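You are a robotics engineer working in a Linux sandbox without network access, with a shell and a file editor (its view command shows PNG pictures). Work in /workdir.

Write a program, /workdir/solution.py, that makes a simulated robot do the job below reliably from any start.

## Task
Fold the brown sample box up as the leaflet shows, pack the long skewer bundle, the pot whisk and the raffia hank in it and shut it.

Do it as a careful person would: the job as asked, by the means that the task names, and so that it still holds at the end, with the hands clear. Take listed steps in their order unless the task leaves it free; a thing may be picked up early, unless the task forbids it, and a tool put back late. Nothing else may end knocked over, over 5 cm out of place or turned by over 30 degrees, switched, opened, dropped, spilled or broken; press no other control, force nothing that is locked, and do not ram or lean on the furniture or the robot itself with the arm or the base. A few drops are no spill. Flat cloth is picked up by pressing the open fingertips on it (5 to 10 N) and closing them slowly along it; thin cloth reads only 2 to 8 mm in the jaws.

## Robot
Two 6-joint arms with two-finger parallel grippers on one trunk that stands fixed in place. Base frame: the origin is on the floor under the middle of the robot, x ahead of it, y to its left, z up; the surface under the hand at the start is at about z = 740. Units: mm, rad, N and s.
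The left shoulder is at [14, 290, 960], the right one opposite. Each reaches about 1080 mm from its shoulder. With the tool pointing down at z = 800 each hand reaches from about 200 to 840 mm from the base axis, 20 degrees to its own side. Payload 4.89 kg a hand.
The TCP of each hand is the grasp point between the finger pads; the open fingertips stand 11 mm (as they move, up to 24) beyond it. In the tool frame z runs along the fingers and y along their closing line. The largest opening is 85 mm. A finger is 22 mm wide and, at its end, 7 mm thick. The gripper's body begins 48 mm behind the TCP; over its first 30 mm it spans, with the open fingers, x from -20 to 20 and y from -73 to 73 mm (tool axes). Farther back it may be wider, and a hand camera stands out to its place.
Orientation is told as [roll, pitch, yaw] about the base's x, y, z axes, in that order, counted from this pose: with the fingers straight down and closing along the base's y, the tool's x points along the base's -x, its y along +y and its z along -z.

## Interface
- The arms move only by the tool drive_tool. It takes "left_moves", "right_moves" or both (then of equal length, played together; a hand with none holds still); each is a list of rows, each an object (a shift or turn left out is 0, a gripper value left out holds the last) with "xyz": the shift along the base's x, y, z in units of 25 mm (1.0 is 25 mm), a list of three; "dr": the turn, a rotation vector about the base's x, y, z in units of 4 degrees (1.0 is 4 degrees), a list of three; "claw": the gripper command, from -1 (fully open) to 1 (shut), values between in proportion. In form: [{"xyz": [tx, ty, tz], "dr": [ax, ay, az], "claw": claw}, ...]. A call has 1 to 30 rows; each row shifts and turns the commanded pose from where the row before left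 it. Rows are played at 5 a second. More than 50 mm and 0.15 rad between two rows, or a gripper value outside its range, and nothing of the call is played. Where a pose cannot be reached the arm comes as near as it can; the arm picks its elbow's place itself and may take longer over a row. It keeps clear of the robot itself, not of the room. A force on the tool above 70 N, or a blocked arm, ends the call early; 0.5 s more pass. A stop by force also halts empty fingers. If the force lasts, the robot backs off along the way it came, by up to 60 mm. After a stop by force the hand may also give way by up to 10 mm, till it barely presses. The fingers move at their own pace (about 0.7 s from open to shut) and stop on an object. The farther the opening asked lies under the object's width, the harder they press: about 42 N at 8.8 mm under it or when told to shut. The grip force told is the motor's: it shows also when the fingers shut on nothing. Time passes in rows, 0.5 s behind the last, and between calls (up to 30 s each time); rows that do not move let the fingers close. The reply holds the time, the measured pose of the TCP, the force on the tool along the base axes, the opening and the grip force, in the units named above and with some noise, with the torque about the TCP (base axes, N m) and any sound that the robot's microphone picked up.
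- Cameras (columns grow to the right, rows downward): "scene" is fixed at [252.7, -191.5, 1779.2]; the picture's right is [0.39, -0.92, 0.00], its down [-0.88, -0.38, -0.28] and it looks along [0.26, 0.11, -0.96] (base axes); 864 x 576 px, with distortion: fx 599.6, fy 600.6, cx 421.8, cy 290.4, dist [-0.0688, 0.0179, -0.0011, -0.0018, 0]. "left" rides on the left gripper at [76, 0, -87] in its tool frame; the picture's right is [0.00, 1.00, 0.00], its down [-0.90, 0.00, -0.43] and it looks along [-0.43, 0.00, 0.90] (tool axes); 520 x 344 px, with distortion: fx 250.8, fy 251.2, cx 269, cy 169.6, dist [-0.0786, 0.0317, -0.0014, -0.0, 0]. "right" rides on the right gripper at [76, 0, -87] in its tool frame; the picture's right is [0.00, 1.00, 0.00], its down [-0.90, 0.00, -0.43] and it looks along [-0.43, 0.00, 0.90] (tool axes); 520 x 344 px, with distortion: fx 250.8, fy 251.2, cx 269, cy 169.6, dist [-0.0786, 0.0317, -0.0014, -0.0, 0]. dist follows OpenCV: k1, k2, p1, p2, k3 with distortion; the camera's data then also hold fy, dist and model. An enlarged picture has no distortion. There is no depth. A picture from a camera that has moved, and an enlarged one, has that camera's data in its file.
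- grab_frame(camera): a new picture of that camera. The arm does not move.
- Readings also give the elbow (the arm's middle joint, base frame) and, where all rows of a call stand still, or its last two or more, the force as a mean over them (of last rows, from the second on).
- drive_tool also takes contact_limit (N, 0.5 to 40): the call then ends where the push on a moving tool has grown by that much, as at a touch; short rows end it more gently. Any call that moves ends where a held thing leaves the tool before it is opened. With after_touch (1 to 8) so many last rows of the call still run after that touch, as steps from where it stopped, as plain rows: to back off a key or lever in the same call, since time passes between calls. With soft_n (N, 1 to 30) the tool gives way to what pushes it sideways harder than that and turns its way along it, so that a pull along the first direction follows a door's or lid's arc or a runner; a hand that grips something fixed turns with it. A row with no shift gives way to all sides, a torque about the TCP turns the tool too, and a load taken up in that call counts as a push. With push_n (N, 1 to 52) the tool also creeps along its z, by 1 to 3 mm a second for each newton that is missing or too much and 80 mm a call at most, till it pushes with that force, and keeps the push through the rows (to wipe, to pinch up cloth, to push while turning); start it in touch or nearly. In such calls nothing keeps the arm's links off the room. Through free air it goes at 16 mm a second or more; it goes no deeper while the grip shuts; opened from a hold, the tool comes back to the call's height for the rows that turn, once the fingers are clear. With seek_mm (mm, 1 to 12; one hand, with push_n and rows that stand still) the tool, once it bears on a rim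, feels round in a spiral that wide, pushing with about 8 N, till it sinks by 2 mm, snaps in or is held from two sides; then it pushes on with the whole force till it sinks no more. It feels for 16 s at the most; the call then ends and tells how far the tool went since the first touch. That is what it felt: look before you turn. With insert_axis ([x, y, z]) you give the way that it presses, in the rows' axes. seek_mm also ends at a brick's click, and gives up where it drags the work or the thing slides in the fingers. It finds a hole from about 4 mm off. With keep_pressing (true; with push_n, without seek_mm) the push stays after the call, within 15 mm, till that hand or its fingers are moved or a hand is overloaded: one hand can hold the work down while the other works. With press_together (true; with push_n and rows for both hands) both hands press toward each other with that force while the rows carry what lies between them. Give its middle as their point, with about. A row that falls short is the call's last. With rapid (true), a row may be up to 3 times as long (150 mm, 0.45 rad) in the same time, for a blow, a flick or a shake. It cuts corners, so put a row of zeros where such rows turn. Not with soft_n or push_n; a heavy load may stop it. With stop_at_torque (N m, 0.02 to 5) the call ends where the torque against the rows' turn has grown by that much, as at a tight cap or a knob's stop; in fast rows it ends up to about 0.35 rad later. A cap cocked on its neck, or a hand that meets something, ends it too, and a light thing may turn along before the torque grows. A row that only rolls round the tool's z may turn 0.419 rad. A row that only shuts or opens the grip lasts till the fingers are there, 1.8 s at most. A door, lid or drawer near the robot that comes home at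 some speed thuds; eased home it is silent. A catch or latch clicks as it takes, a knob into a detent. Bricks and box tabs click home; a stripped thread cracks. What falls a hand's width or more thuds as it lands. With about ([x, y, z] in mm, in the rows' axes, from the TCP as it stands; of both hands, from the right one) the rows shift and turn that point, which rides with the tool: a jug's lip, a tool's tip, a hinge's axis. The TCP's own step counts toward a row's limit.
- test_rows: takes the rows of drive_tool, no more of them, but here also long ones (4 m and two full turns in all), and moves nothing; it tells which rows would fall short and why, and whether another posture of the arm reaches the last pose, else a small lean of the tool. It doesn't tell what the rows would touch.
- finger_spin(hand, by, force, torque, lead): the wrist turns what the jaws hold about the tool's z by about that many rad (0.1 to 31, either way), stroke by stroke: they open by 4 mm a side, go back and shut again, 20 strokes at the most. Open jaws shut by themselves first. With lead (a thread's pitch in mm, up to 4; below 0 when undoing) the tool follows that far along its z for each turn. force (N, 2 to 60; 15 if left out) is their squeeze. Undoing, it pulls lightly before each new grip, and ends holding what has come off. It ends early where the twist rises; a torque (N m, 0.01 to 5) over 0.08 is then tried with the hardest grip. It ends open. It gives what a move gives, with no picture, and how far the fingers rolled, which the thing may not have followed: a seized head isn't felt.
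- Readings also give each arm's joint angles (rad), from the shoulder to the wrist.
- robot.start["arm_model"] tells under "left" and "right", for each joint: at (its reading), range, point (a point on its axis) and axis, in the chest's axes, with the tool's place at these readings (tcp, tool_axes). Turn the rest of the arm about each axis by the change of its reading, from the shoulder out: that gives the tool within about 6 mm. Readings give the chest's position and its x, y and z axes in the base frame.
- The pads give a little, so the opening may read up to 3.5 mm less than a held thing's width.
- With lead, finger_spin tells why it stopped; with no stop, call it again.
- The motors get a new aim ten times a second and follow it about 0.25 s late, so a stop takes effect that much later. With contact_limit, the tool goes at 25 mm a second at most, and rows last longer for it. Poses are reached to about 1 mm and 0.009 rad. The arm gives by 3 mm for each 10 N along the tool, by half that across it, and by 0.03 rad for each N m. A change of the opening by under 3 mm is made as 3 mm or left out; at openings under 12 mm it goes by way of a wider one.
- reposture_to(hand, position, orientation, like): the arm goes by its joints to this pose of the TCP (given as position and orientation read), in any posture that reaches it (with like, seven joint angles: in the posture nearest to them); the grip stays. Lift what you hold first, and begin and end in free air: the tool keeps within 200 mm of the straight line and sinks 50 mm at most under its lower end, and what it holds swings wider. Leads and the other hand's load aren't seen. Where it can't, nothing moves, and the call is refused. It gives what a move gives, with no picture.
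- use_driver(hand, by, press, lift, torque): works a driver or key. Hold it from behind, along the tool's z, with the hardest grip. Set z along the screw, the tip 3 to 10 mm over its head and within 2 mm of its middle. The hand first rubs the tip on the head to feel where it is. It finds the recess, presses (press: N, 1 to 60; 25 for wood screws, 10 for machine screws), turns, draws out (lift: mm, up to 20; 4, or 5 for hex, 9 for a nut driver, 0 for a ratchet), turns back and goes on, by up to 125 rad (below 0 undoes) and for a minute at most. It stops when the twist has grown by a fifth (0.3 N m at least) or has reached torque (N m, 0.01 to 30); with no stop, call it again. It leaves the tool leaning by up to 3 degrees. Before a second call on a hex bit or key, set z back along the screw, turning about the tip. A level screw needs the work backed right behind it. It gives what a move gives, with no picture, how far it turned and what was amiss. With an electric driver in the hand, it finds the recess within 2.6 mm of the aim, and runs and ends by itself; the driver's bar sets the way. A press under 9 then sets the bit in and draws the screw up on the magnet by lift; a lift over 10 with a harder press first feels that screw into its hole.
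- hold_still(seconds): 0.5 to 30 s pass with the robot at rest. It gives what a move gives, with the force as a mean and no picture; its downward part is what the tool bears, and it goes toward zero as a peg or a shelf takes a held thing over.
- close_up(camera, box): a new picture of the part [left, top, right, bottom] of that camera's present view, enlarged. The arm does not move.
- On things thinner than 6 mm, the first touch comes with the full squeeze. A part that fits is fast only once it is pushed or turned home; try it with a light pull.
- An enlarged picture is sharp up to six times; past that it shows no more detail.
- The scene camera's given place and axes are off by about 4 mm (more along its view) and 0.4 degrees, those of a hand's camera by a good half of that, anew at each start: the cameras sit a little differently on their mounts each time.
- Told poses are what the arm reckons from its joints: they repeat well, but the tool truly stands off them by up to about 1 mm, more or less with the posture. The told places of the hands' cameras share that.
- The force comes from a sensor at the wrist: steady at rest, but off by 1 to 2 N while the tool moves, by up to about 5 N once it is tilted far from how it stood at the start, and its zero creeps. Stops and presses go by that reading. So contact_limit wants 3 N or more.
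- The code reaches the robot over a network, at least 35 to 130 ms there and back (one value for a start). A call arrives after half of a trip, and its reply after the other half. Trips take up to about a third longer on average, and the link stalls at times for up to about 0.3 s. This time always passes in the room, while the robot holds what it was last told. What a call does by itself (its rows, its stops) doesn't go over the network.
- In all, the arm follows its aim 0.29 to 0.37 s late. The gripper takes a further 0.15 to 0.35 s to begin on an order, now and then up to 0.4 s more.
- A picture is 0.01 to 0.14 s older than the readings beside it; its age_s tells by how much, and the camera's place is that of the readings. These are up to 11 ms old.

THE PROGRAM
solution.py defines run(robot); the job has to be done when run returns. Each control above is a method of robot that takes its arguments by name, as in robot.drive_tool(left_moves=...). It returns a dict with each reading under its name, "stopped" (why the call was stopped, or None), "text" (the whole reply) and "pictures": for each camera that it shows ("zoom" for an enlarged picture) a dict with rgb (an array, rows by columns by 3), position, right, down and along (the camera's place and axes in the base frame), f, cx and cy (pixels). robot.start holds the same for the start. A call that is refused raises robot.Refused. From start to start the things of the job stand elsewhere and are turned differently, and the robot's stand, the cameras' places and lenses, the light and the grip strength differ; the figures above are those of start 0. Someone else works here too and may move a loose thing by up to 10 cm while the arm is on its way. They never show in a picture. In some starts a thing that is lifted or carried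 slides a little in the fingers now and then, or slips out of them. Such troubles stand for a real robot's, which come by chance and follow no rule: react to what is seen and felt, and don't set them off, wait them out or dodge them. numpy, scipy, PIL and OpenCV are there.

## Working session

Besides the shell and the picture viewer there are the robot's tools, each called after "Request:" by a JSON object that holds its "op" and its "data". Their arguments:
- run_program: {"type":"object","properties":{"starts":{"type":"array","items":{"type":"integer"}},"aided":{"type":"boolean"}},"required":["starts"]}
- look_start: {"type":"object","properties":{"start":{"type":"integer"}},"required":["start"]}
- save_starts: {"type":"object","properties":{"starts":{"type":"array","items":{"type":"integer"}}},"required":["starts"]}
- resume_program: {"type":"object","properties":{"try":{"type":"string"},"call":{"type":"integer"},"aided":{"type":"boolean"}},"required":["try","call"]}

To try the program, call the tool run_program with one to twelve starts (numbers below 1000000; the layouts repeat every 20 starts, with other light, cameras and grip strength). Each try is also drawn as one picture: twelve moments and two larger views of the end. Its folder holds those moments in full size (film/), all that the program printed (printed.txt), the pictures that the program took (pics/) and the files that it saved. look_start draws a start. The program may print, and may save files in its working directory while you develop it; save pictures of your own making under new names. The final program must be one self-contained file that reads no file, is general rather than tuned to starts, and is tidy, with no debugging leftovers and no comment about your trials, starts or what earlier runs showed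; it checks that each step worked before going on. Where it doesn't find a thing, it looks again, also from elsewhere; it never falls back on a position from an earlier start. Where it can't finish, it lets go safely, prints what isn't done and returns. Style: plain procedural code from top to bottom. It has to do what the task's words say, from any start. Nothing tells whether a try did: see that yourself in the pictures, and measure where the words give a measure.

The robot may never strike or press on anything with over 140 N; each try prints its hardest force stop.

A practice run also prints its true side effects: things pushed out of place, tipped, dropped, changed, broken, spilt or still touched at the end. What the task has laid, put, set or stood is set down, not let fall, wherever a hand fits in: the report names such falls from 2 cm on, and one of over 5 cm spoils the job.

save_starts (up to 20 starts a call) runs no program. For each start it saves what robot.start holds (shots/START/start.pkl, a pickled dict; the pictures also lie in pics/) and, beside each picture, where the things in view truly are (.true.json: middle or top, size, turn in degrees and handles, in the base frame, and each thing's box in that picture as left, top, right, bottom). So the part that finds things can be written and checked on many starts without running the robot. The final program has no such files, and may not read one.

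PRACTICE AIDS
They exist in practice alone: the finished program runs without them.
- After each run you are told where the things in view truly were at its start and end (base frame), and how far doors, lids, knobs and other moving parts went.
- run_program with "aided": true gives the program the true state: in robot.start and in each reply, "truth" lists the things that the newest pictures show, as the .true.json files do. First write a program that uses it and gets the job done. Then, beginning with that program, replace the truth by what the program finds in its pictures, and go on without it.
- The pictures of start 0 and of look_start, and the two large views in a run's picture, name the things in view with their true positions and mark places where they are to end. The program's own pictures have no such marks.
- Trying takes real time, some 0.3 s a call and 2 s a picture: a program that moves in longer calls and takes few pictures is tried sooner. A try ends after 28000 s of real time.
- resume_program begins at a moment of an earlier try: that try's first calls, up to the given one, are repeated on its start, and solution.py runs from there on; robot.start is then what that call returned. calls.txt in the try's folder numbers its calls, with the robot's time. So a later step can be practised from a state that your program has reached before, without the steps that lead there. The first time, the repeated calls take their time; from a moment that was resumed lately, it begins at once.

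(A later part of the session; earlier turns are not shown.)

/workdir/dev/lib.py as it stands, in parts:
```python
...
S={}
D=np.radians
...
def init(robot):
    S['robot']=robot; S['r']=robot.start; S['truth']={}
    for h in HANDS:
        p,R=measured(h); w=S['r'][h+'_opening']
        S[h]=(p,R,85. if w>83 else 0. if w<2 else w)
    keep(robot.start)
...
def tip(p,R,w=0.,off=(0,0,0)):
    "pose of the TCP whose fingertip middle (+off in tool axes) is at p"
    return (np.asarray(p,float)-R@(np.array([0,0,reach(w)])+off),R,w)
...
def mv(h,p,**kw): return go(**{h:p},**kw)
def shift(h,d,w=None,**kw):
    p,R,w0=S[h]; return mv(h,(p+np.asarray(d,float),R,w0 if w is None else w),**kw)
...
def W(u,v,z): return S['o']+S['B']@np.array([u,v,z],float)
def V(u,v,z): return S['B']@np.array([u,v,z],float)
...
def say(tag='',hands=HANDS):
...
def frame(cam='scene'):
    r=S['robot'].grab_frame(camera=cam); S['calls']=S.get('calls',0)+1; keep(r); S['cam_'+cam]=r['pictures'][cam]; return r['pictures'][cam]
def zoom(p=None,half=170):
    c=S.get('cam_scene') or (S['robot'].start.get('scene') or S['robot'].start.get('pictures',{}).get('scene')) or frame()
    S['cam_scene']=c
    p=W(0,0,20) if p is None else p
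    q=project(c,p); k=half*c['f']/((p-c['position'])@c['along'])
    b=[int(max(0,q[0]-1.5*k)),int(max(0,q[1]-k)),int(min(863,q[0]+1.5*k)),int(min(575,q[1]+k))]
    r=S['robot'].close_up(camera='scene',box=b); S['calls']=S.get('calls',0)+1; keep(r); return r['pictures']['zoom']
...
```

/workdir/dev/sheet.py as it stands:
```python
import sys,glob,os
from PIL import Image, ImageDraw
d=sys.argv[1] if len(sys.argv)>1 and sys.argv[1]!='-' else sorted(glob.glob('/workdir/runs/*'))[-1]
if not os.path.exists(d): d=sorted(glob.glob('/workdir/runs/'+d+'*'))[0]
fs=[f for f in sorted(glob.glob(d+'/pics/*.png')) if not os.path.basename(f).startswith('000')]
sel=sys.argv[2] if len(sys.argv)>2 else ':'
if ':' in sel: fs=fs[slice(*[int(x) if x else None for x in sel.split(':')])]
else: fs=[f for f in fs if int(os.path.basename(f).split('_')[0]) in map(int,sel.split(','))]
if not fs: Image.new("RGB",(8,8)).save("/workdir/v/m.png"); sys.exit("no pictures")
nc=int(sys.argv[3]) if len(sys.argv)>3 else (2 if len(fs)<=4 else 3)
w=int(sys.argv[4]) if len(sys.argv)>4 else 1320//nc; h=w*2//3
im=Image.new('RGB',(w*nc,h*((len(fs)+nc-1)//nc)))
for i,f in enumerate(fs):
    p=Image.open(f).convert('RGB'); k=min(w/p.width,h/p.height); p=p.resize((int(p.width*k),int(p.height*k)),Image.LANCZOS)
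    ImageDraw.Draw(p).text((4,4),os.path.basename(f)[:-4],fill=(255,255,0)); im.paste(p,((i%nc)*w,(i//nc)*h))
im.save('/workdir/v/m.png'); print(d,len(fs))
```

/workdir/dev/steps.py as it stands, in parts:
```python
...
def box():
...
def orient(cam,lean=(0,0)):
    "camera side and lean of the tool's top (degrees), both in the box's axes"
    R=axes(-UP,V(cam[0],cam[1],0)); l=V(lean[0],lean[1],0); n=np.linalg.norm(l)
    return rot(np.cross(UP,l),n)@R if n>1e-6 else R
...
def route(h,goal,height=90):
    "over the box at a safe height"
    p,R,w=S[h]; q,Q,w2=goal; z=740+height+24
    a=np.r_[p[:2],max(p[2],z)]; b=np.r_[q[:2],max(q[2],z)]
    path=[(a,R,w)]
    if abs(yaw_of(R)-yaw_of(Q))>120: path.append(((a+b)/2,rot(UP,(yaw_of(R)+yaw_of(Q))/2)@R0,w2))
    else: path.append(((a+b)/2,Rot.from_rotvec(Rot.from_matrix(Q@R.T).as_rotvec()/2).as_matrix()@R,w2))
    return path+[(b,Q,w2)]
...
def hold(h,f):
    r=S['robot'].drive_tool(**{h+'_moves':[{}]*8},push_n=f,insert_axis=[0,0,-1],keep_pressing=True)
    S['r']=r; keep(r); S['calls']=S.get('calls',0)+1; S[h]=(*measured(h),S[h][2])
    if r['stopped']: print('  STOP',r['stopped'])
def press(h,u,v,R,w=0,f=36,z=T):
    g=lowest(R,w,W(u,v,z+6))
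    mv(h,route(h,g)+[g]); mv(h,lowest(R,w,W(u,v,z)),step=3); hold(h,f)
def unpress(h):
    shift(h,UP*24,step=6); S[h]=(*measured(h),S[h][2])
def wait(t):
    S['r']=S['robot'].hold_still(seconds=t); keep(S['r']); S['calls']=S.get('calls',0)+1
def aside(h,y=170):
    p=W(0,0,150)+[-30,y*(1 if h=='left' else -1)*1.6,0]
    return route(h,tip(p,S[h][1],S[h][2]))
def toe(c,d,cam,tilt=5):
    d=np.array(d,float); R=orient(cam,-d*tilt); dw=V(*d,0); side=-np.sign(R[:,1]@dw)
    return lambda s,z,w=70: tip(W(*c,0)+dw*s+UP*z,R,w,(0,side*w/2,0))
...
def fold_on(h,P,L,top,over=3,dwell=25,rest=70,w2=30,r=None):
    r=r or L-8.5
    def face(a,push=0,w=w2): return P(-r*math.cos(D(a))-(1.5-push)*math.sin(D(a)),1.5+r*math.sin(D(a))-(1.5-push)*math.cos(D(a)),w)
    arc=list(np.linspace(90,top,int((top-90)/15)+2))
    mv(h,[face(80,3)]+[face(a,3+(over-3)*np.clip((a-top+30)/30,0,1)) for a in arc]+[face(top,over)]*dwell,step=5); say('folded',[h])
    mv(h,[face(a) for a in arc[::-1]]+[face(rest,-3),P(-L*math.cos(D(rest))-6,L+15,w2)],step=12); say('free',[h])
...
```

Request:
{"op": "resume_program", "data": {"try": "037_start20", "call": 87, "aided": true}}

```text
start 20: the program ran to its end; ended at 372 s after 56 calls; force stops 0; side effects: none; picture: runs/039_start20/film.png
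truly, at the start (base frame, mm): brown sample box middle [534.0, 144.0, 741.0], turned 2.0 degrees; long skewer bundle middle [497.0, -311.0, 755.0], turned 41.0 degrees; brown sample box inside top [534.0, 145.0, 743.0], turned 2.0 degrees; pot whisk middle [459.0, -264.0, 753.0], turned 41.0 degrees; raffia hank middle [419.0, -220.0, 753.0], turned 41.0 degrees; brown sample box right side middle [664.0, 148.0, 741.0], turned to 0.0 degrees (shut 90.0, open 0.0); brown sample box right back ear middle [661.0, 236.0, 741.0], turned to 0.0 degrees (shut 90.0, open 0.0); brown sample box back wall middle [531.0, 232.0, 741.0], turned to -0.0 degrees (shut 90.0, open 0.0); brown sample box right front ear middle [667.0, 59.0, 741.0], turned to 0.0 degrees (shut 90.0, open 0.0); leaflet middle [829.0, 49.0, 873.0], turned -92.0 degrees; brown sample box front wall middle [537.0, 55.0, 741.0], turned to -0.0 degrees (shut 90.0, open 0.0); brown sample box right lid wing middle [649.0, 321.0, 741.0], turned to 0.0 degrees (shut 90.0, open 0.0); brown sample box wall top middle [538.0, 33.0, 741.0], turned to -0.0 degrees (shut 90.0, open 0.0); brown sample box lid middle [528.0, 315.0, 741.0], turned to 0.0 degrees (shut 90.0, open 0.0); brown sample box inner wall middle [538.0, 11.0, 741.0], turned to 0.0 degrees (shut 90.0, open 0.0); brown sample box left side middle [403.0, 139.0, 741.0], turned to 0.0 degrees (shut 90.0, open 0.0)
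truly, at the end (base frame, mm): brown sample box middle [542.0, 144.0, 742.0], turned 2.0 degrees; long skewer bundle middle [497.0, -311.0, 755.0], turned 41.0 degrees; brown sample box inside top [542.0, 146.0, 743.0], turned 2.0 degrees; pot whisk middle [459.0, -264.0, 753.0], turned 41.0 degrees; raffia hank middle [419.0, -220.0, 753.0], turned 41.0 degrees; goods tray middle [458.0, -265.0, 746.0], turned 41.0 degrees; brown sample box lid flap middle [535.0, 384.0, 756.0], turned to 70.4 degrees (shut 90.0, open 0.0); brown sample box wall top middle [544.0, 78.0, 779.0], turned to 92.9 degrees (shut 90.0, open 0.0); brown sample box front wall middle [544.0, 75.0, 761.0], turned to 89.2 degrees (shut 90.0, open 0.0); brown sample box left front ear middle [456.0, 76.0, 760.0], turned to 89.5 degrees (shut 90.0, open 0.0); brown sample box inner wall middle [544.0, 82.0, 761.0], turned to 86.0 degrees (shut 90.0, open 0.0); top frame middle [400.0, 770.0, 745.0], turned -90.0 degrees; brown sample box right front ear middle [632.0, 81.0, 760.0], turned to 89.5 degrees (shut 90.0, open 0.0); brown sample box lid middle [537.0, 316.0, 741.0], turned to 0.1 degrees (shut 90.0, open 0.0); brown sample box left lid wing middle [428.0, 315.0, 755.0], turned to 81.0 degrees (shut 90.0, open 0.0); brown sample box right lid wing middle [647.0, 321.0, 755.0], turned to 79.8 degrees (shut 90.0, open 0.0)
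truly, parts that move: brown sample box right side turns from 90 (shut) to 0 (open) degrees: 0 at the start, 0 to 89.8 on the way, 89.8 at the end; brown sample box right back ear turns from 90 (shut) to 0 (open) degrees: 0 at the start, -38.7 to 172 on the way, 90.6 at the end; brown sample box back wall turns from 90 (shut) to 0 (open) degrees: -0 at the start, -0.1 to -0 on the way, -0.1 at the end; brown sample box right front ear turns from 90 (shut) to 0 (open) degrees: 0 at the start, 0 to 89.5 on the way, 89.5 at the end; brown sample box front wall turns from 90 (shut) to 0 (open) degrees: -0 at the start, -0 to 89.2 on the way, 89.2 at the end; brown sample box right lid wing turns from 90 (shut) to 0 (open) degrees: 0 at the start, 0 to 138.4 on the way, 79.8 at the end; brown sample box wall top turns from 90 (shut) to 0 (open) degrees: -0 at the start, -0 to 93 on the way, 92.9 at the end; brown sample box lid turns from 90 (shut) to 0 (open) degrees: 0 at the start, 0 to 0.1 on the way, 0.1 at the end
,-0.9) w34 |539,145,1 LS=90 RS=90 LFE=90 RFE=90 LBE=91 RBE=91 FW=89 WT=93 IW=86
[19] held: R(-45.2,159.9,7.0) F(-7.2,-5.5,29.5) w0 |539,145,1 LS=90 RS=90 LFE=90 LBE=91 RBE=91 IW=86
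[21] push: L(98.3,181.1,4.4) F(19.8,1.7,-0.6) w72 e(7,0,3) |539,146,2 LS=90 RS=90 LBE=91 RBE=91 IW=86 RW=6
[22] lifted: L(86.7,180.9,25.6) F(9.6,0.5,3.3) w72 e(4,-0,3) |539,146,2 LS=90 RS=90 LBE=91 RBE=91 IW=86 RW=52
[23] rest: L(109.6,180.5,8.8) F(0.4,0.6,-0.3) w70 |539,146,2 LS=90 RS=90 LBE=91 RBE=91 IW=86 RW=23
[24] 75: L(75.2,180.5,24.4) F(4.2,-0.4,-2.8) w70 |539,146,2 LS=90 RS=90 LBE=91 RBE=91 IW=86 RW=81
[26] folded: L(73.0,181.0,17.8) F(1.8,0.1,5.2) w30 |539,146,2 LS=90 RS=90 LFE=90 LBE=91 RBE=91 IW=86 RW=138
[27] free: L(109.0,180.9,46.1) F(0.1,0.2,-0.2) w30 |539,146,2 LS=90 RS=90 LBE=91 RBE=91 IW=86 RW=80
[32] held: R(44.8,159.9,6.9) F(-9.4,-5.7,31.1) w0 |540,145,2 LS=90 RS=90 RFE=90 LBE=91 RBE=91 IW=86 RW=80
[34] push: L(-96.1,181.4,1.3) F(-15.8,1.5,5.9) w72 e(-5,0,-0) |543,146,2 LS=90 RS=90 RFE=90 LBE=91 RBE=91 IW=86 RW=80
[35] lifted: L(-84.7,181.5,22.8) F(-12.6,1.6,5.6) w72 e(-4,0,0) |545,146,1 LS=90 RS=90 RFE=90 LBE=91 RBE=91 IW=86 LW=46 RW=80
[36] rest: L(-108.4,181.3,7.8) F(0.1,0.4,-0.2) w70 |545,146,1 LS=90 RS=90 RFE=90 LBE=91 RBE=91 IW=86 LW=20 RW=80
[37] 75: L(-75.0,181.1,23.0) F(-4.7,1.2,-0.5) w71 |545,146,1 LS=90 RS=90 RFE=90 LBE=91 RBE=91 IW=86 LW=72 RW=80
[39] folded: L(-70.4,181.3,15.5) F(-0.9,0.5,3.8) w30 |545,146,1 LS=90 RS=90 RFE=90 LBE=91 RBE=91 IW=86 LW=140 RW=80
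[40] free: L(-107.9,181.2,45.1) F(0.5,0.8,-0.7) w30 |545,146,1 LS=90 RS=90 RFE=90 LBE=91 RBE=91 IW=86 LW=81 RW=80
[47] push: L(0.6,227.0,1.2) F(0.4,23.2,-0.5) w73 e(0,8,-0) |542,144,2 LS=90 RS=90 LBE=91 RBE=91 WT=93 IW=86 LW=81 RW=80
[48] lifted: L(0.4,217.2,23.7) F(1.6,14.0,4.4) w73 e(0,5,1) |542,144,2 LS=90 RS=90 LBE=91 RBE=91 WT=93 IW=86 LW=81 RW=80 FL=48
[49] rest: L(-0.2,238.1,7.7) F(0.4,0.6,-0.7) w71 |542,144,2 LS=90 RS=90 LBE=91 RBE=91 WT=93 IW=86 LW=81 RW=80 FL=21
  hands gap 10 coup/box
[50] 75: L(0.1,203.6,22.1) F(2.9,5.7,-1.9) w71 |542,144,2 LS=90 RS=90 LBE=91 RBE=91 WT=93 IW=86 LW=81 RW=80 FL=81
[51] folded: L(-0.4,206.3,20.3) F(-0.3,5.5,1.3) w30 |543,144,2 LS=90 RS=90 LBE=91 RBE=91 WT=93 IW=86 LW=81 RW=80 FL=126
[52] free: L(-0.6,243.7,45.1) F(-0.1,0.7,-1.1) w30 |543,144,2 LS=90 RS=90 LBE=91 RBE=91 WT=93 IW=86 LW=81 RW=80 FL=70
[55] end: L(-17.4,417.1,147.4) F(0.4,0.2,-1.5) w30 R(-39.1,-271.2,150.0) F(-1.8,0.8,0.9) w0 |542,144,2 LFE=90 RFE=90 FW=89 WT=93 IW=86 LW=81 RW=80 FL=70
```

```bash
cd /workdir; cat $(ls -d runs/* | tail -1)/printed.txt | sed -E 's/(LS|RS|FW|WT|IW|LFE|RFE)=[-0-9]+ ?//g'; python3 dev/sheet.py - -1: 1 800
```

```text
[6] swept: L(101.4,65.9,13.5) F(0.3,1.4,-0.9) w30 |538,145,1 RBE=118 
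[7] pinched: L(109.1,40.1,14.2) F(-1.5,3.3,1.3) w8 |538,145,1 LBE=-40 RBE=172 
[8] let go: L(102.9,83.9,13.2) F(0.5,-0.7,-1.2) w35 |538,145,1 RBE=91 
[9] free: L(102.2,83.4,55.0) F(0.3,0.2,0.0) w35 |538,145,1 RBE=91 
[11] swept: L(-100.6,65.8,14.2) F(0.9,1.4,-0.7) w32 |538,145,1 LBE=116 RBE=91 
[12] pinched: L(-108.4,40.4,13.1) F(3.6,3.5,-0.8) w8 |539,145,1 LBE=172 RBE=91 
[13] let go: L(-102.6,83.6,13.5) F(0.1,0.2,-0.6) w34 |539,145,1 LBE=91 RBE=91 
[14] free: L(-102.4,84.0,55.7) F(-0.1,-0.2,-0.9) w34 |539,145,1 LBE=91 RBE=91 
[19] held: R(-45.2,159.9,7.0) F(-7.2,-5.5,29.5) w0 |539,145,1 LBE=91 RBE=91 
[21] push: L(98.3,181.1,4.4) F(19.8,1.7,-0.6) w72 e(7,0,3) |539,146,2 LBE=91 RBE=91 RW=6
[22] lifted: L(86.7,180.9,25.6) F(9.6,0.5,3.3) w72 e(4,-0,3) |539,146,2 LBE=91 RBE=91 RW=52
[23] rest: L(109.6,180.5,8.8) F(0.4,0.6,-0.3) w70 |539,146,2 LBE=91 RBE=91 RW=23
[24] 75: L(75.2,180.5,24.4) F(4.2,-0.4,-2.8) w70 |539,146,2 LBE=91 RBE=91 RW=81
[26] folded: L(73.0,181.0,17.8) F(1.8,0.1,5.2) w30 |539,146,2 LBE=91 RBE=91 RW=138
[27] free: L(109.0,180.9,46.1) F(0.1,0.2,-0.2) w30 |539,146,2 LBE=91 RBE=91 RW=80
[32] held: R(44.8,159.9,6.9) F(-9.4,-5.7,31.1) w0 |540,145,2 LBE=91 RBE=91 RW=80
[34] push: L(-96.1,181.4,1.3) F(-15.8,1.5,5.9) w72 e(-5,0,-0) |543,146,2 LBE=91 RBE=91 RW=80
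[35] lifted: L(-84.7,181.5,22.8) F(-12.6,1.6,5.6) w72 e(-4,0,0) |545,146,1 LBE=91 RBE=91 LW=46 RW=80
[36] rest: L(-108.4,181.3,7.8) F(0.1,0.4,-0.2) w70 |545,146,1 LBE=91 RBE=91 LW=20 RW=80
[37] 75: L(-75.0,181.1,23.0) F(-4.7,1.2,-0.5) w71 |545,146,1 LBE=91 RBE=91 LW=72 RW=80
[39] folded: L(-70.4,181.3,15.5) F(-0.9,0.5,3.8) w30 |545,146,1 LBE=91 RBE=91 LW=140 RW=80
[40] free: L(-107.9,181.2,45.1) F(0.5,0.8,-0.7) w30 |545,146,1 LBE=91 RBE=91 LW=81 RW=80
[47] push: L(0.6,227.0,1.2) F(0.4,23.2,-0.5) w73 e(0,8,-0) |542,144,2 LBE=91 RBE=91 LW=81 RW=80
[48] lifted: L(0.4,217.2,23.7) F(1.6,14.0,4.4) w73 e(0,5,1) |542,144,2 LBE=91 RBE=91 LW=81 RW=80 FL=48
[49] rest: L(-0.2,238.1,7.7) F(0.4,0.6,-0.7) w71 |542,144,2 LBE=91 RBE=91 LW=81 RW=80 FL=21
  hands gap 10 coup/box
[50] 75: L(0.1,203.6,22.1) F(2.9,5.7,-1.9) w71 |542,144,2 LBE=91 RBE=91 LW=81 RW=80 FL=81
[51] folded: L(-0.4,206.3,20.3) F(-0.3,5.5,1.3) w30 |543,144,2 LBE=91 RBE=91 LW=81 RW=80 FL=126
[52] free: L(-0.6,243.7,45.1) F(-0.1,0.7,-1.1) w30 |543,144,2 LBE=91 RBE=91 LW=81 RW=80 FL=70
[55] end: L(-17.4,417.1,147.4) F(0.4,0.2,-1.5) w30 R(-39.1,-271.2,150.0) F(-1.8,0.8,0.9) w0 |542,144,2 LW=81 RW=80 FL=70
/workdir/runs/039_start20 1
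```

View /workdir/v/m.png

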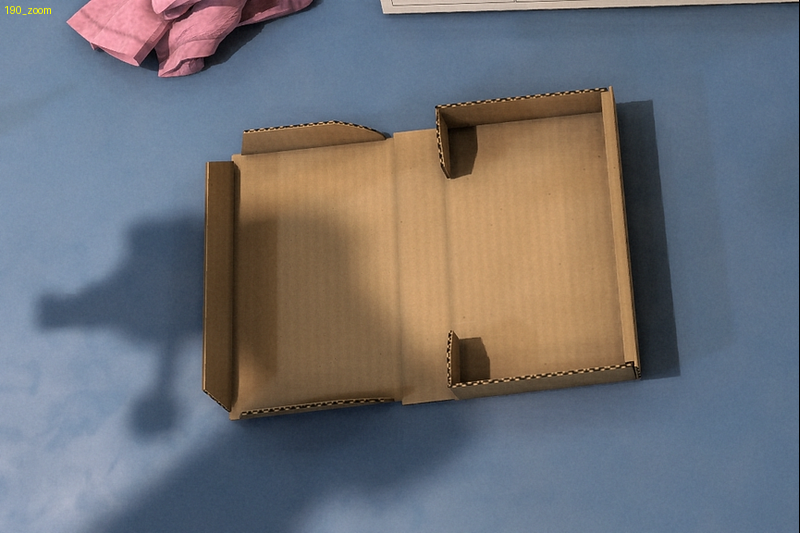

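```bash
cd /workdir
cat >> dev/steps.py <<'EOF'
def touch(v,z,total,lean,push=0,u=0):
    "shut tip on the outer face of a panel that has turned by total degrees, at the mid-plane point v,z"
    R=orient((0,1),(0,lean)); n=V(0,math.sin(D(total)),-math.cos(D(total)))
    side=np.sign(n@R[:,0]) if total>90 else 1
    return tip(W(u,v,z)+n*(1.5-push),R,0,(-10.5*np.clip(n@R[:,0]*8,-1,1) if total>90 else -10.5,0,0))
def lid_point(bw,lid,r):
    return (69+38.2*math.cos(D(bw))+r*math.cos(D(bw+lid)),1.5+38.2*math.sin(D(bw))+r*math.sin(D(bw+lid)))
def lift_by_flap(h,fl=70):
    def P(b,along=10,w=0):
        v,z=lid_point(b,0,128); a=b+fl
        return tip(W(0,v+along*math.cos(D(a)),z+along*math.sin(D(a))),orient((-1,0),(0,90-a)),w)
    g=P(0,45,30); mv(h,route(h,g)+[g]); mv(h,[P(0,12,30),P(0,12,0)],step=8); wait(.6); say('pinched',[h])
    mv(h,[P(b,12) for b in (10,20,30,40,50,55,55,55,40,28)],step=15); say('lowered',[h])
    mv(h,[P(28,12,30),P(28,14,30),P(28,50,30)],step=8); say('let go',[h])
def raise_back(h,b0):
    T_=lambda b,r,lean,push=0: touch(*lid_point(b,0,r),b,lean,push)
    g=T_(b0-8,165,45); mv(h,[(S[h][0]+V(0,90,20),S[h][1],0)]); mv(h,route(h,g)+[g])
    mv(h,[T_(b0-8,113,45),T_(b0+5,113,45),T_(max(45,b0+12),110,45),T_(max(60,b0+18),95,45),T_(76,78,40),T_(90,62,35,1)],step=10); say('upright',[h])
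def shut_lid(h):
    for a,lean in ((15,30),(30,26),(45,22),(55,20),(65,18),(72,18),(78,18),(84,18),(88,18),(92,18)):
        mv(h,touch(*lid_point(90,a,62),90+a,lean,1),step=6); say(f'lid{a}')
EOF
cat > solution.py <<'EOF'
exec(open('/workdir/dev/lib.py').read()); exec(open('/workdir/dev/steps.py').read())
def run(robot):
    init(robot); frame(); box()
    for su in (1,-1):
        box(); press('right',-su*45,160,orient((0,-1),(0,-28)),f=15)
        box(); P=toe((su*107,181),(-su,0),(0,1)); g=P(-16,20,30); mv('left',route('left',g)+[g]); fold_on('left',P,30,158,3,dwell=15,r=24)
        unpress('right')
    box(); press('right',0,-18,orient((0,-1),(0,-28)),f=25); box()
    lift_by_flap('left'); raise_back('left',S['truth']['back wall']['now']); wait(2)
    mv('left',[touch(*lid_point(b,0,r),b,45) for b,r in ((70,80),(50,100),(40,150))],step=15); say('rest',['left'])
    unpress('right'); mv('right',aside('right')); say('open'); zoom(W(0,60,40),200)
EOF
```

```text
(no output)
```

Request:
{"op": "resume_program", "data": {"try": "039_start20", "call": 142, "aided": true}}

```text
start 20: the program ran to its end; ended at 460 s after 31 calls; force stops 0; side effects: none; picture: runs/040_start20/film.png
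truly, at the start (base frame, mm): brown sample box middle [534.0, 144.0, 741.0], turned 2.0 degrees; long skewer bundle middle [497.0, -311.0, 755.0], turned 41.0 degrees; brown sample box inside top [534.0, 145.0, 743.0], turned 2.0 degrees; pot whisk middle [459.0, -264.0, 753.0], turned 41.0 degrees; raffia hank middle [419.0, -220.0, 753.0], turned 41.0 degrees; brown sample box right side middle [664.0, 148.0, 741.0], turned to 0.0 degrees (shut 90.0, open 0.0); brown sample box right back ear middle [661.0, 236.0, 741.0], turned to 0.0 degrees (shut 90.0, open 0.0); brown sample box back wall middle [531.0, 232.0, 741.0], turned to -0.0 degrees (shut 90.0, open 0.0); brown sample box right front ear middle [667.0, 59.0, 741.0], turned to 0.0 degrees (shut 90.0, open 0.0); leaflet middle [829.0, 49.0, 873.0], turned -92.0 degrees; brown sample box front wall middle [537.0, 55.0, 741.0], turned to -0.0 degrees (shut 90.0, open 0.0); brown sample box right lid wing middle [649.0, 321.0, 741.0], turned to 0.0 degrees (shut 90.0, open 0.0); brown sample box wall top middle [538.0, 33.0, 741.0], turned to -0.0 degrees (shut 90.0, open 0.0); brown sample box lid middle [528.0, 315.0, 741.0], turned to 0.0 degrees (shut 90.0, open 0.0); brown sample box inner wall middle [538.0, 11.0, 741.0], turned to 0.0 degrees (shut 90.0, open 0.0); brown sample box left side middle [403.0, 139.0, 741.0], turned to 0.0 degrees (shut 90.0, open 0.0)
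truly, at the end (base frame, mm): brown sample box middle [543.0, 145.0, 741.0], turned 2.0 degrees; long skewer bundle middle [497.0, -311.0, 755.0], turned 41.0 degrees; brown sample box inside top [543.0, 147.0, 743.0], turned 2.0 degrees; pot whisk middle [459.0, -264.0, 753.0], turned 41.0 degrees; raffia hank middle [419.0, -220.0, 753.0], turned 41.0 degrees; brown sample box lid flap middle [537.0, 335.0, 864.0], turned to 68.9 degrees (shut 90.0, open 0.0); brown sample box lid middle [539.0, 291.0, 808.0], turned to 0.6 degrees (shut 90.0, open 0.0); brown sample box left lid wing middle [432.0, 281.0, 820.0], turned to 90.4 degrees (shut 90.0, open 0.0); brown sample box right lid wing middle [645.0, 287.0, 820.0], turned to 91.4 degrees (shut 90.0, open 0.0); brown sample box back wall middle [540.0, 229.0, 754.0], turned to 40.3 degrees (shut 90.0, open 0.0); goods tray middle [458.0, -265.0, 746.0], turned 41.0 degrees; brown sample box left back ear middle [451.0, 207.0, 760.0], turned to 91.1 degrees (shut 90.0, open 0.0); brown sample box right back ear middle [631.0, 213.0, 760.0], turned to 90.6 degrees (shut 90.0, open 0.0); brown sample box wall top middle [545.0, 79.0, 779.0], turned to 92.9 degrees (shut 90.0, open 0.0); brown sample box front wall middle [545.0, 76.0, 761.0], turned to 89.2 degrees (shut 90.0, open 0.0); brown sample box left front ear middle [457.0, 76.0, 761.0], turned to 89.5 degrees (shut 90.0, open 0.0)
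truly, parts that move: brown sample box right side turns from 90 (shut) to 0 (open) degrees: 0 at the start, 0 to 89.8 on the way, 89.8 at the end; brown sample box right back ear turns from 90 (shut) to 0 (open) degrees: 0 at the start, -38.7 to 172 on the way, 90.6 at the end; brown sample box back wall turns from 90 (shut) to 0 (open) degrees: -0 at the start, -0.1 to 85.4 on the way, 40.3 at the end; brown sample box right front ear turns from 90 (shut) to 0 (open) degrees: 0 at the start, 0 to 89.5 on the way, 89.5 at the end; brown sample box front wall turns from 90 (shut) to 0 (open) degrees: -0 at the start, -0 to 89.2 on the way, 89.2 at the end; brown sample box right lid wing turns from 90 (shut) to 0 (open) degrees: 0 at the start, 0 to 158.2 on the way, 91.4 at the end; brown sample box wall top turns from 90 (shut) to 0 (open) degrees: -0 at the start, -0 to 93 on the way, 92.9 at the end; brown sample box lid turns from 90 (shut) to 0 (open) degrees: 0 at the start, 0 to 9.1 on the way, 0.6 at the end
[6] folded: L(68.1,180.7,12.5) F(0.2,0.8,3.4) w30 |542,144,2 LS=90 RS=90 LFE=90 LBE=91 RBE=91 IW=86 LW=81 RW=158 FL=70
[7] free: L(106.9,180.2,47.5) F(0.7,0.4,-0.9) w30 |542,144,2 LS=90 RS=90 LBE=91 RBE=91 IW=86 LW=81 RW=91 FL=70
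  hands gap 2 box/coup
  hands gap 5 coup/box
  hands gap 7 inner/box
[13] folded: L(-69.3,180.6,13.1) F(0.5,1.8,3.3) w30 |543,145,2 LS=90 RS=90 RFE=90 LBE=91 RBE=91 IW=86 LW=156 RW=91 FL=70
[14] free: L(-109.8,180.8,46.9) F(0.9,1.2,-1.1) w30 |543,145,2 LS=90 RS=90 RFE=90 LBE=91 RBE=91 IW=86 LW=90 RW=91 FL=70
[21] pinched: L(-1.4,239.4,13.0) F(-0.0,2.3,-0.9) w3 |543,145,2 LS=90 RS=90 LFE=90 RFE=90 FW=89 WT=93 IW=86 LW=90 FL=70
[22] lowered: L(-1.0,213.6,92.7) F(-0.6,2.2,-0.6) w3 |543,145,2 LS=90 RS=90 LFE=90 RFE=90 RBE=91 FW=89 WT=93 IW=86 BW=25 LID=4 FL=69
[23] let go: L(-1.6,208.2,130.3) F(0.7,0.5,-0.5) w30 |543,145,2 LS=90 RS=90 LFE=90 RFE=90 RBE=91 FW=89 WT=93 IW=86 BW=16 FL=69
[26] upright: L(-1.3,78.2,96.7) F(0.1,2.1,-1.0) w0 |543,145,2 RS=90 LFE=90 RFE=90 FW=89 WT=93 IW=86 BW=85 LID=9 LW=90 RW=91 FL=69
[28] rest: L(-1.6,221.7,114.5) F(-0.5,0.0,-2.5) w0 |543,145,2 LS=90 RS=90 LFE=90 RFE=90 RBE=91 FW=89 WT=93 IW=86 BW=40 LID=1 FL=69
[30] open: L(-1.8,221.5,114.5) F(-0.3,0.1,-1.9) w0 R(-38.9,-270.8,150.0) F(-2.1,0.1,0.7) w0 |543,145,2 LFE=90 LBE=91 RBE=91 FW=89 WT=93 BW=40 LID=1 LW=90 RW=91 FL=69
```

```bash
cd /workdir; python3 dev/sheet.py - -1: 1 800
```

```text
/workdir/runs/040_start20 1
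```

View /workdir/v/m.png

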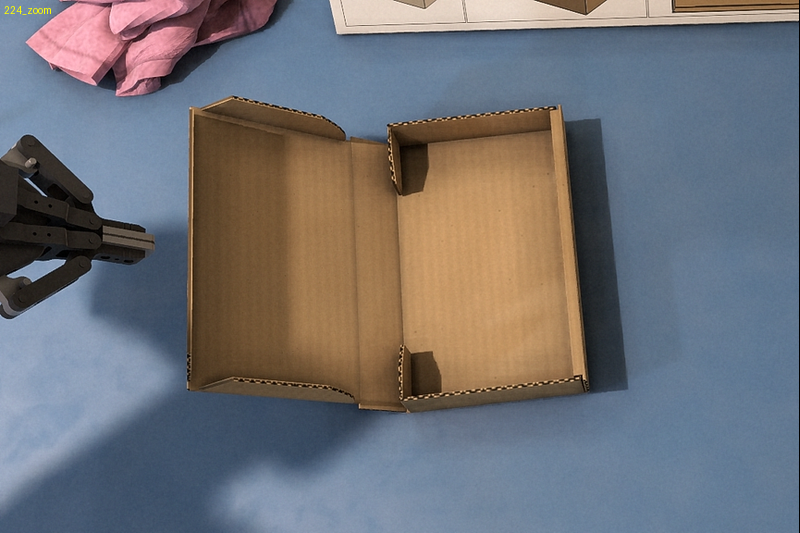

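```bash
cd /workdir
cat >> dev/steps.py <<'EOF'
def shoehorn(h,f=20,v=-59,lean=14):
    R=orient((0,-1),(0,-lean)); P=lambda z: tip(W(0,v,z),R,0,(-10.5,0,0))
    z=41.2+(70.5+v)*math.tan(D(lean))
    mv(h,route(h,P(z+8))+[P(z+8)]); mv(h,P(z),step=3); hold(h,f); say('horn',[h])
EOF
cat > solution.py <<'EOF'
exec(open('/workdir/dev/lib.py').read()); exec(open('/workdir/dev/steps.py').read())
def run(robot):
    init(robot); frame(); box(); h='left'
    shoehorn('right')
    T_=lambda b,r,lean,push=0: touch(*lid_point(b,0,r),b,lean,push)
    mv(h,[T_(33,150,45),T_(33,113,45),T_(45,110,45),T_(60,95,45),T_(76,78,40),T_(90,62,35,1)],step=10); say('upright')
    shut_lid(h)
    unpress('right'); mv('right',aside('right')); say('horn off')
    mv(h,touch(*lid_point(90,92,62),182,18,4),step=6); say('pressed'); wait(3)
    shift(h,(0,0,60),step=10); say('free'); mv(h,aside(h)); say('aside'); wait(20); say('later'); zoom(W(0,0,40),130)
EOF
```

```text
(no output)
```

Request:
{"op": "resume_program", "data": {"try": "040_start20", "call": 172, "aided": true}}

```text
start 20: the program ran to its end; ended at 517 s after 23 calls; force stops 0; side effects: none; picture: runs/041_start20/film.png
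truly, at the start (base frame, mm): brown sample box middle [534.0, 144.0, 741.0], turned 2.0 degrees; long skewer bundle middle [497.0, -311.0, 755.0], turned 41.0 degrees; brown sample box inside top [534.0, 145.0, 743.0], turned 2.0 degrees; pot whisk middle [459.0, -264.0, 753.0], turned 41.0 degrees; raffia hank middle [419.0, -220.0, 753.0], turned 41.0 degrees; brown sample box right side middle [664.0, 148.0, 741.0], turned to 0.0 degrees (shut 90.0, open 0.0); brown sample box right back ear middle [661.0, 236.0, 741.0], turned to 0.0 degrees (shut 90.0, open 0.0); brown sample box back wall middle [531.0, 232.0, 741.0], turned to -0.0 degrees (shut 90.0, open 0.0); brown sample box right front ear middle [667.0, 59.0, 741.0], turned to 0.0 degrees (shut 90.0, open 0.0); leaflet middle [829.0, 49.0, 873.0], turned -92.0 degrees; brown sample box front wall middle [537.0, 55.0, 741.0], turned to -0.0 degrees (shut 90.0, open 0.0); brown sample box right lid wing middle [649.0, 321.0, 741.0], turned to 0.0 degrees (shut 90.0, open 0.0); brown sample box wall top middle [538.0, 33.0, 741.0], turned to -0.0 degrees (shut 90.0, open 0.0); brown sample box lid middle [528.0, 315.0, 741.0], turned to 0.0 degrees (shut 90.0, open 0.0); brown sample box inner wall middle [538.0, 11.0, 741.0], turned to 0.0 degrees (shut 90.0, open 0.0); brown sample box left side middle [403.0, 139.0, 741.0], turned to 0.0 degrees (shut 90.0, open 0.0)
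truly, at the end (base frame, mm): brown sample box middle [544.0, 139.0, 741.0], turned 2.0 degrees; long skewer bundle middle [497.0, -311.0, 755.0], turned 41.0 degrees; brown sample box inside top [544.0, 141.0, 743.0], turned 2.0 degrees; pot whisk middle [459.0, -264.0, 753.0], turned 41.0 degrees; raffia hank middle [419.0, -220.0, 753.0], turned 41.0 degrees; goods tray middle [458.0, -265.0, 746.0], turned 41.0 degrees; brown sample box wall top middle [546.0, 73.0, 779.0], turned to 93.0 degrees (shut 90.0, open 0.0); brown sample box front wall middle [546.0, 70.0, 761.0], turned to 89.2 degrees (shut 90.0, open 0.0); brown sample box left front ear middle [458.0, 71.0, 761.0], turned to 89.5 degrees (shut 90.0, open 0.0); brown sample box inner wall middle [546.0, 77.0, 761.0], turned to 85.9 degrees (shut 90.0, open 0.0); brown sample box lid flap middle [546.0, 82.0, 766.0], turned to 86.1 degrees (shut 90.0, open 0.0); brown sample box back wall middle [542.0, 210.0, 761.0], turned to 86.6 degrees (shut 90.0, open 0.0); brown sample box left back ear middle [453.0, 203.0, 760.0], turned to 89.2 degrees (shut 90.0, open 0.0); brown sample box right back ear middle [632.0, 208.0, 760.0], turned to 89.2 degrees (shut 90.0, open 0.0); brown sample box lid middle [544.0, 147.0, 780.0], turned to 92.9 degrees (shut 90.0, open 0.0); brown sample box left side middle [433.0, 136.0, 761.0], turned to 89.6 degrees (shut 90.0, open 0.0)
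truly, parts that move: brown sample box right side turns from 90 (shut) to 0 (open) degrees: 0 at the start, 0 to 89.8 on the way, 89.8 at the end; brown sample box right back ear turns from 90 (shut) to 0 (open) degrees: 0 at the start, 0 to 114.1 on the way, 89.2 at the end; brown sample box back wall turns from 90 (shut) to 0 (open) degrees: -0 at the start, -0.1 to 91.8 on the way, 86.6 at the end; brown sample box right front ear turns from 90 (shut) to 0 (open) degrees: 0 at the start, 0 to 0 on the way, 0 at the end; brown sample box front wall turns from 90 (shut) to 0 (open) degrees: -0 at the start, -0 to 90.7 on the way, 89.2 at the end; brown sample box right lid wing turns from 90 (shut) to 0 (open) degrees: 0 at the start, 0 to 158.2 on the way, 91.4 at the end; brown sample box wall top turns from 90 (shut) to 0 (open) degrees: -0 at the start, -0 to 93 on the way, 93 at the end; brown sample box lid turns from 90 (shut) to 0 (open) degrees: 0 at the start, 0 to 93.2 on the way, 92.9 at the end
2) w0 |543,145,2 RS=90 LBE=91 RBE=91 FW=90 WT=93 IW=86 BW=91 LID=13 LW=90 RW=91 FL=69
[7] lid30: L(-0.0,48.9,90.2) F(0.2,4.0,0.1) w0 R(0.4,-68.4,39.8) F(-5.3,-2.2,21.1) w0 |543,145,2 RS=90 LBE=93 RBE=93 FW=90 WT=93 IW=86 BW=91 LID=28 LW=90 RW=91 FL=69
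[8] lid45: L(-0.1,35.7,81.7) F(1.2,3.4,-0.4) w0 R(0.5,-68.5,39.8) F(-4.7,-2.0,20.7) w0 |543,145,2 RS=90 LBE=94 RBE=94 FW=90 WT=93 IW=86 BW=91 LID=43 LW=90 RW=91 FL=69
[9] lid55: L(-0.3,28.8,73.5) F(2.2,2.1,0.7) w0 R(0.5,-68.5,39.8) F(-4.8,-2.2,20.5) w0 |543,145,2 LS=90 LBE=94 RBE=94 FW=90 WT=93 IW=86 BW=91 LID=52 LW=90 RW=91 FL=69
[10] lid65: L(-0.3,25.2,67.6) F(-3.6,8.8,9.0) w0 e(-0,2,4) R(0.5,-68.9,39.6) F(-4.3,-4.8,19.5) w0 |543,145,2 LS=90 LBE=94 RBE=94 FW=89 WT=93 IW=86 BW=91 LID=59 LW=90 RW=91 FL=69
[11] lid72: L(0.1,14.4,65.4) F(1.1,7.2,4.6) w0 e(-0,4,6) R(1.5,-71.2,39.9) F(-3.0,-7.9,19.8) w0 |544,141,2 LS=90 LBE=114 RBE=114 FW=91 WT=93 IW=86 BW=92 LID=63 LW=90 RW=91 FL=88
[12] lid78: L(-0.1,3.0,58.5) F(-0.3,7.4,5.5) w0 R(1.5,-71.1,39.9) F(-3.0,-8.1,20.8) w0 |544,141,2 LS=90 LBE=112 RBE=112 FW=91 WT=93 IW=86 BW=92 LID=72 LW=90 RW=91 FL=105
[13] lid84: L(0.2,0.1,53.6) F(-1.7,6.9,6.3) w0 e(-0,2,4) R(1.5,-71.1,39.9) F(-3.0,-7.9,20.6) w0 |544,141,2 LS=90 LBE=111 RBE=111 FW=91 WT=93 IW=86 BW=92 LID=77 LW=90 RW=91 FL=109
[14] lid88: L(0.0,-0.4,51.1) F(-0.8,8.3,11.0) w0 e(-0,2,6) R(1.5,-71.2,39.8) F(-2.8,-7.9,20.8) w0 |544,141,2 LS=90 LBE=110 RBE=110 FW=91 WT=93 IW=86 BW=92 LID=80 LW=90 RW=91 FL=112
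[15] lid92: L(-0.1,0.2,49.9) F(-2.9,8.4,18.2) w0 e(-0,3,9) R(1.5,-71.6,39.7) F(-2.6,-9.3,20.6) w0 |545,141,2 LS=90 LBE=95 RBE=95 FW=90 WT=93 IW=86 BW=91 LID=82 LW=90 RW=91 FL=111
[17] horn off: L(-0.4,-2.3,42.4) F(-0.0,1.7,-0.8) w0 R(-39.6,-270.4,150.1) F(-2.2,0.7,0.3) w0 |544,139,2 LS=90 LBE=91 RBE=91 FW=89 WT=93 IW=86 BW=90 LID=91 LW=90 RW=91 FL=89
[18] pressed: L(-0.3,-2.3,40.3) F(-0.4,1.1,1.4) w0 R(-39.5,-270.0,149.9) F(-1.7,0.6,-0.2) w0 |544,139,2 LS=90 LBE=91 RBE=91 FW=89 WT=93 IW=86 BW=90 LID=93 LW=90 RW=91 FL=87
[20] free: L(-0.6,-2.2,99.0) F(0.3,0.4,-1.6) w0 R(-39.4,-270.1,149.8) F(-2.3,0.6,0.0) w0 |544,139,2 LS=90 LBE=89 RBE=89 FW=89 WT=93 IW=86 BW=87 LID=93 LW=90 RW=91 FL=86
[21] aside: L(-22.3,273.6,151.1) F(0.5,0.5,-1.3) w0 R(-39.4,-270.0,149.9) F(-1.9,0.2,0.3) w0 |544,139,2 LS=90 LBE=89 RBE=89 FW=89 WT=93 IW=86 BW=87 LID=93 LW=90 FL=86
[22] later: L(-22.1,273.2,150.9) F(0.5,0.5,-1.2) w0 R(-39.4,-270.1,149.9) F(-2.2,0.5,0.2) w0 |544,139,2 LS=90 LBE=89 RBE=89 FW=89 WT=93 IW=86 BW=87 LID=93 LW=90 FL=86
```

```bash
cd /workdir; head -8 $(ls -d runs/* | tail -1)/printed.txt | sed -E 's/(LS|RS|FW|WT|IW|LFE|RFE)=[-0-9]+ ?//g'; python3 dev/sheet.py - -1: 1 800
```

```text
[4] horn: R(0.2,-68.8,39.7) F(-5.0,-1.0,18.1) w0 |543,145,2 RBE=91 BW=40 LID=1 LW=90 RW=91 FL=69
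[5] upright: L(-0.1,78.9,96.6) F(0.1,2.2,-1.1) w0 R(0.2,-68.4,39.8) F(-5.7,-2.0,20.7) w0 |543,145,2 LBE=91 RBE=91 BW=87 LID=6 LW=90 RW=91 FL=69
[6] lid15: L(-0.1,63.6,95.9) F(-0.2,3.4,-0.4) w0 R(0.3,-68.5,39.7) F(-5.1,-1.9,20.2) w0 |543,145,2 LBE=91 RBE=91 BW=91 LID=13 LW=90 RW=91 FL=69
[7] lid30: L(-0.0,48.9,90.2) F(0.2,4.0,0.1) w0 R(0.4,-68.4,39.8) F(-5.3,-2.2,21.1) w0 |543,145,2 LBE=93 RBE=93 BW=91 LID=28 LW=90 RW=91 FL=69
[8] lid45: L(-0.1,35.7,81.7) F(1.2,3.4,-0.4) w0 R(0.5,-68.5,39.8) F(-4.7,-2.0,20.7) w0 |543,145,2 LBE=94 RBE=94 BW=91 LID=43 LW=90 RW=91 FL=69
[9] lid55: L(-0.3,28.8,73.5) F(2.2,2.1,0.7) w0 R(0.5,-68.5,39.8) F(-4.8,-2.2,20.5) w0 |543,145,2 LBE=94 RBE=94 BW=91 LID=52 LW=90 RW=91 FL=69
[10] lid65: L(-0.3,25.2,67.6) F(-3.6,8.8,9.0) w0 e(-0,2,4) R(0.5,-68.9,39.6) F(-4.3,-4.8,19.5) w0 |543,145,2 LBE=94 RBE=94 BW=91 LID=59 LW=90 RW=91 FL=69
[11] lid72: L(0.1,14.4,65.4) F(1.1,7.2,4.6) w0 e(-0,4,6) R(1.5,-71.2,39.9) F(-3.0,-7.9,19.8) w0 |544,141,2 LBE=114 RBE=114 BW=92 LID=63 LW=90 RW=91 FL=88
/workdir/runs/041_start20 1
```

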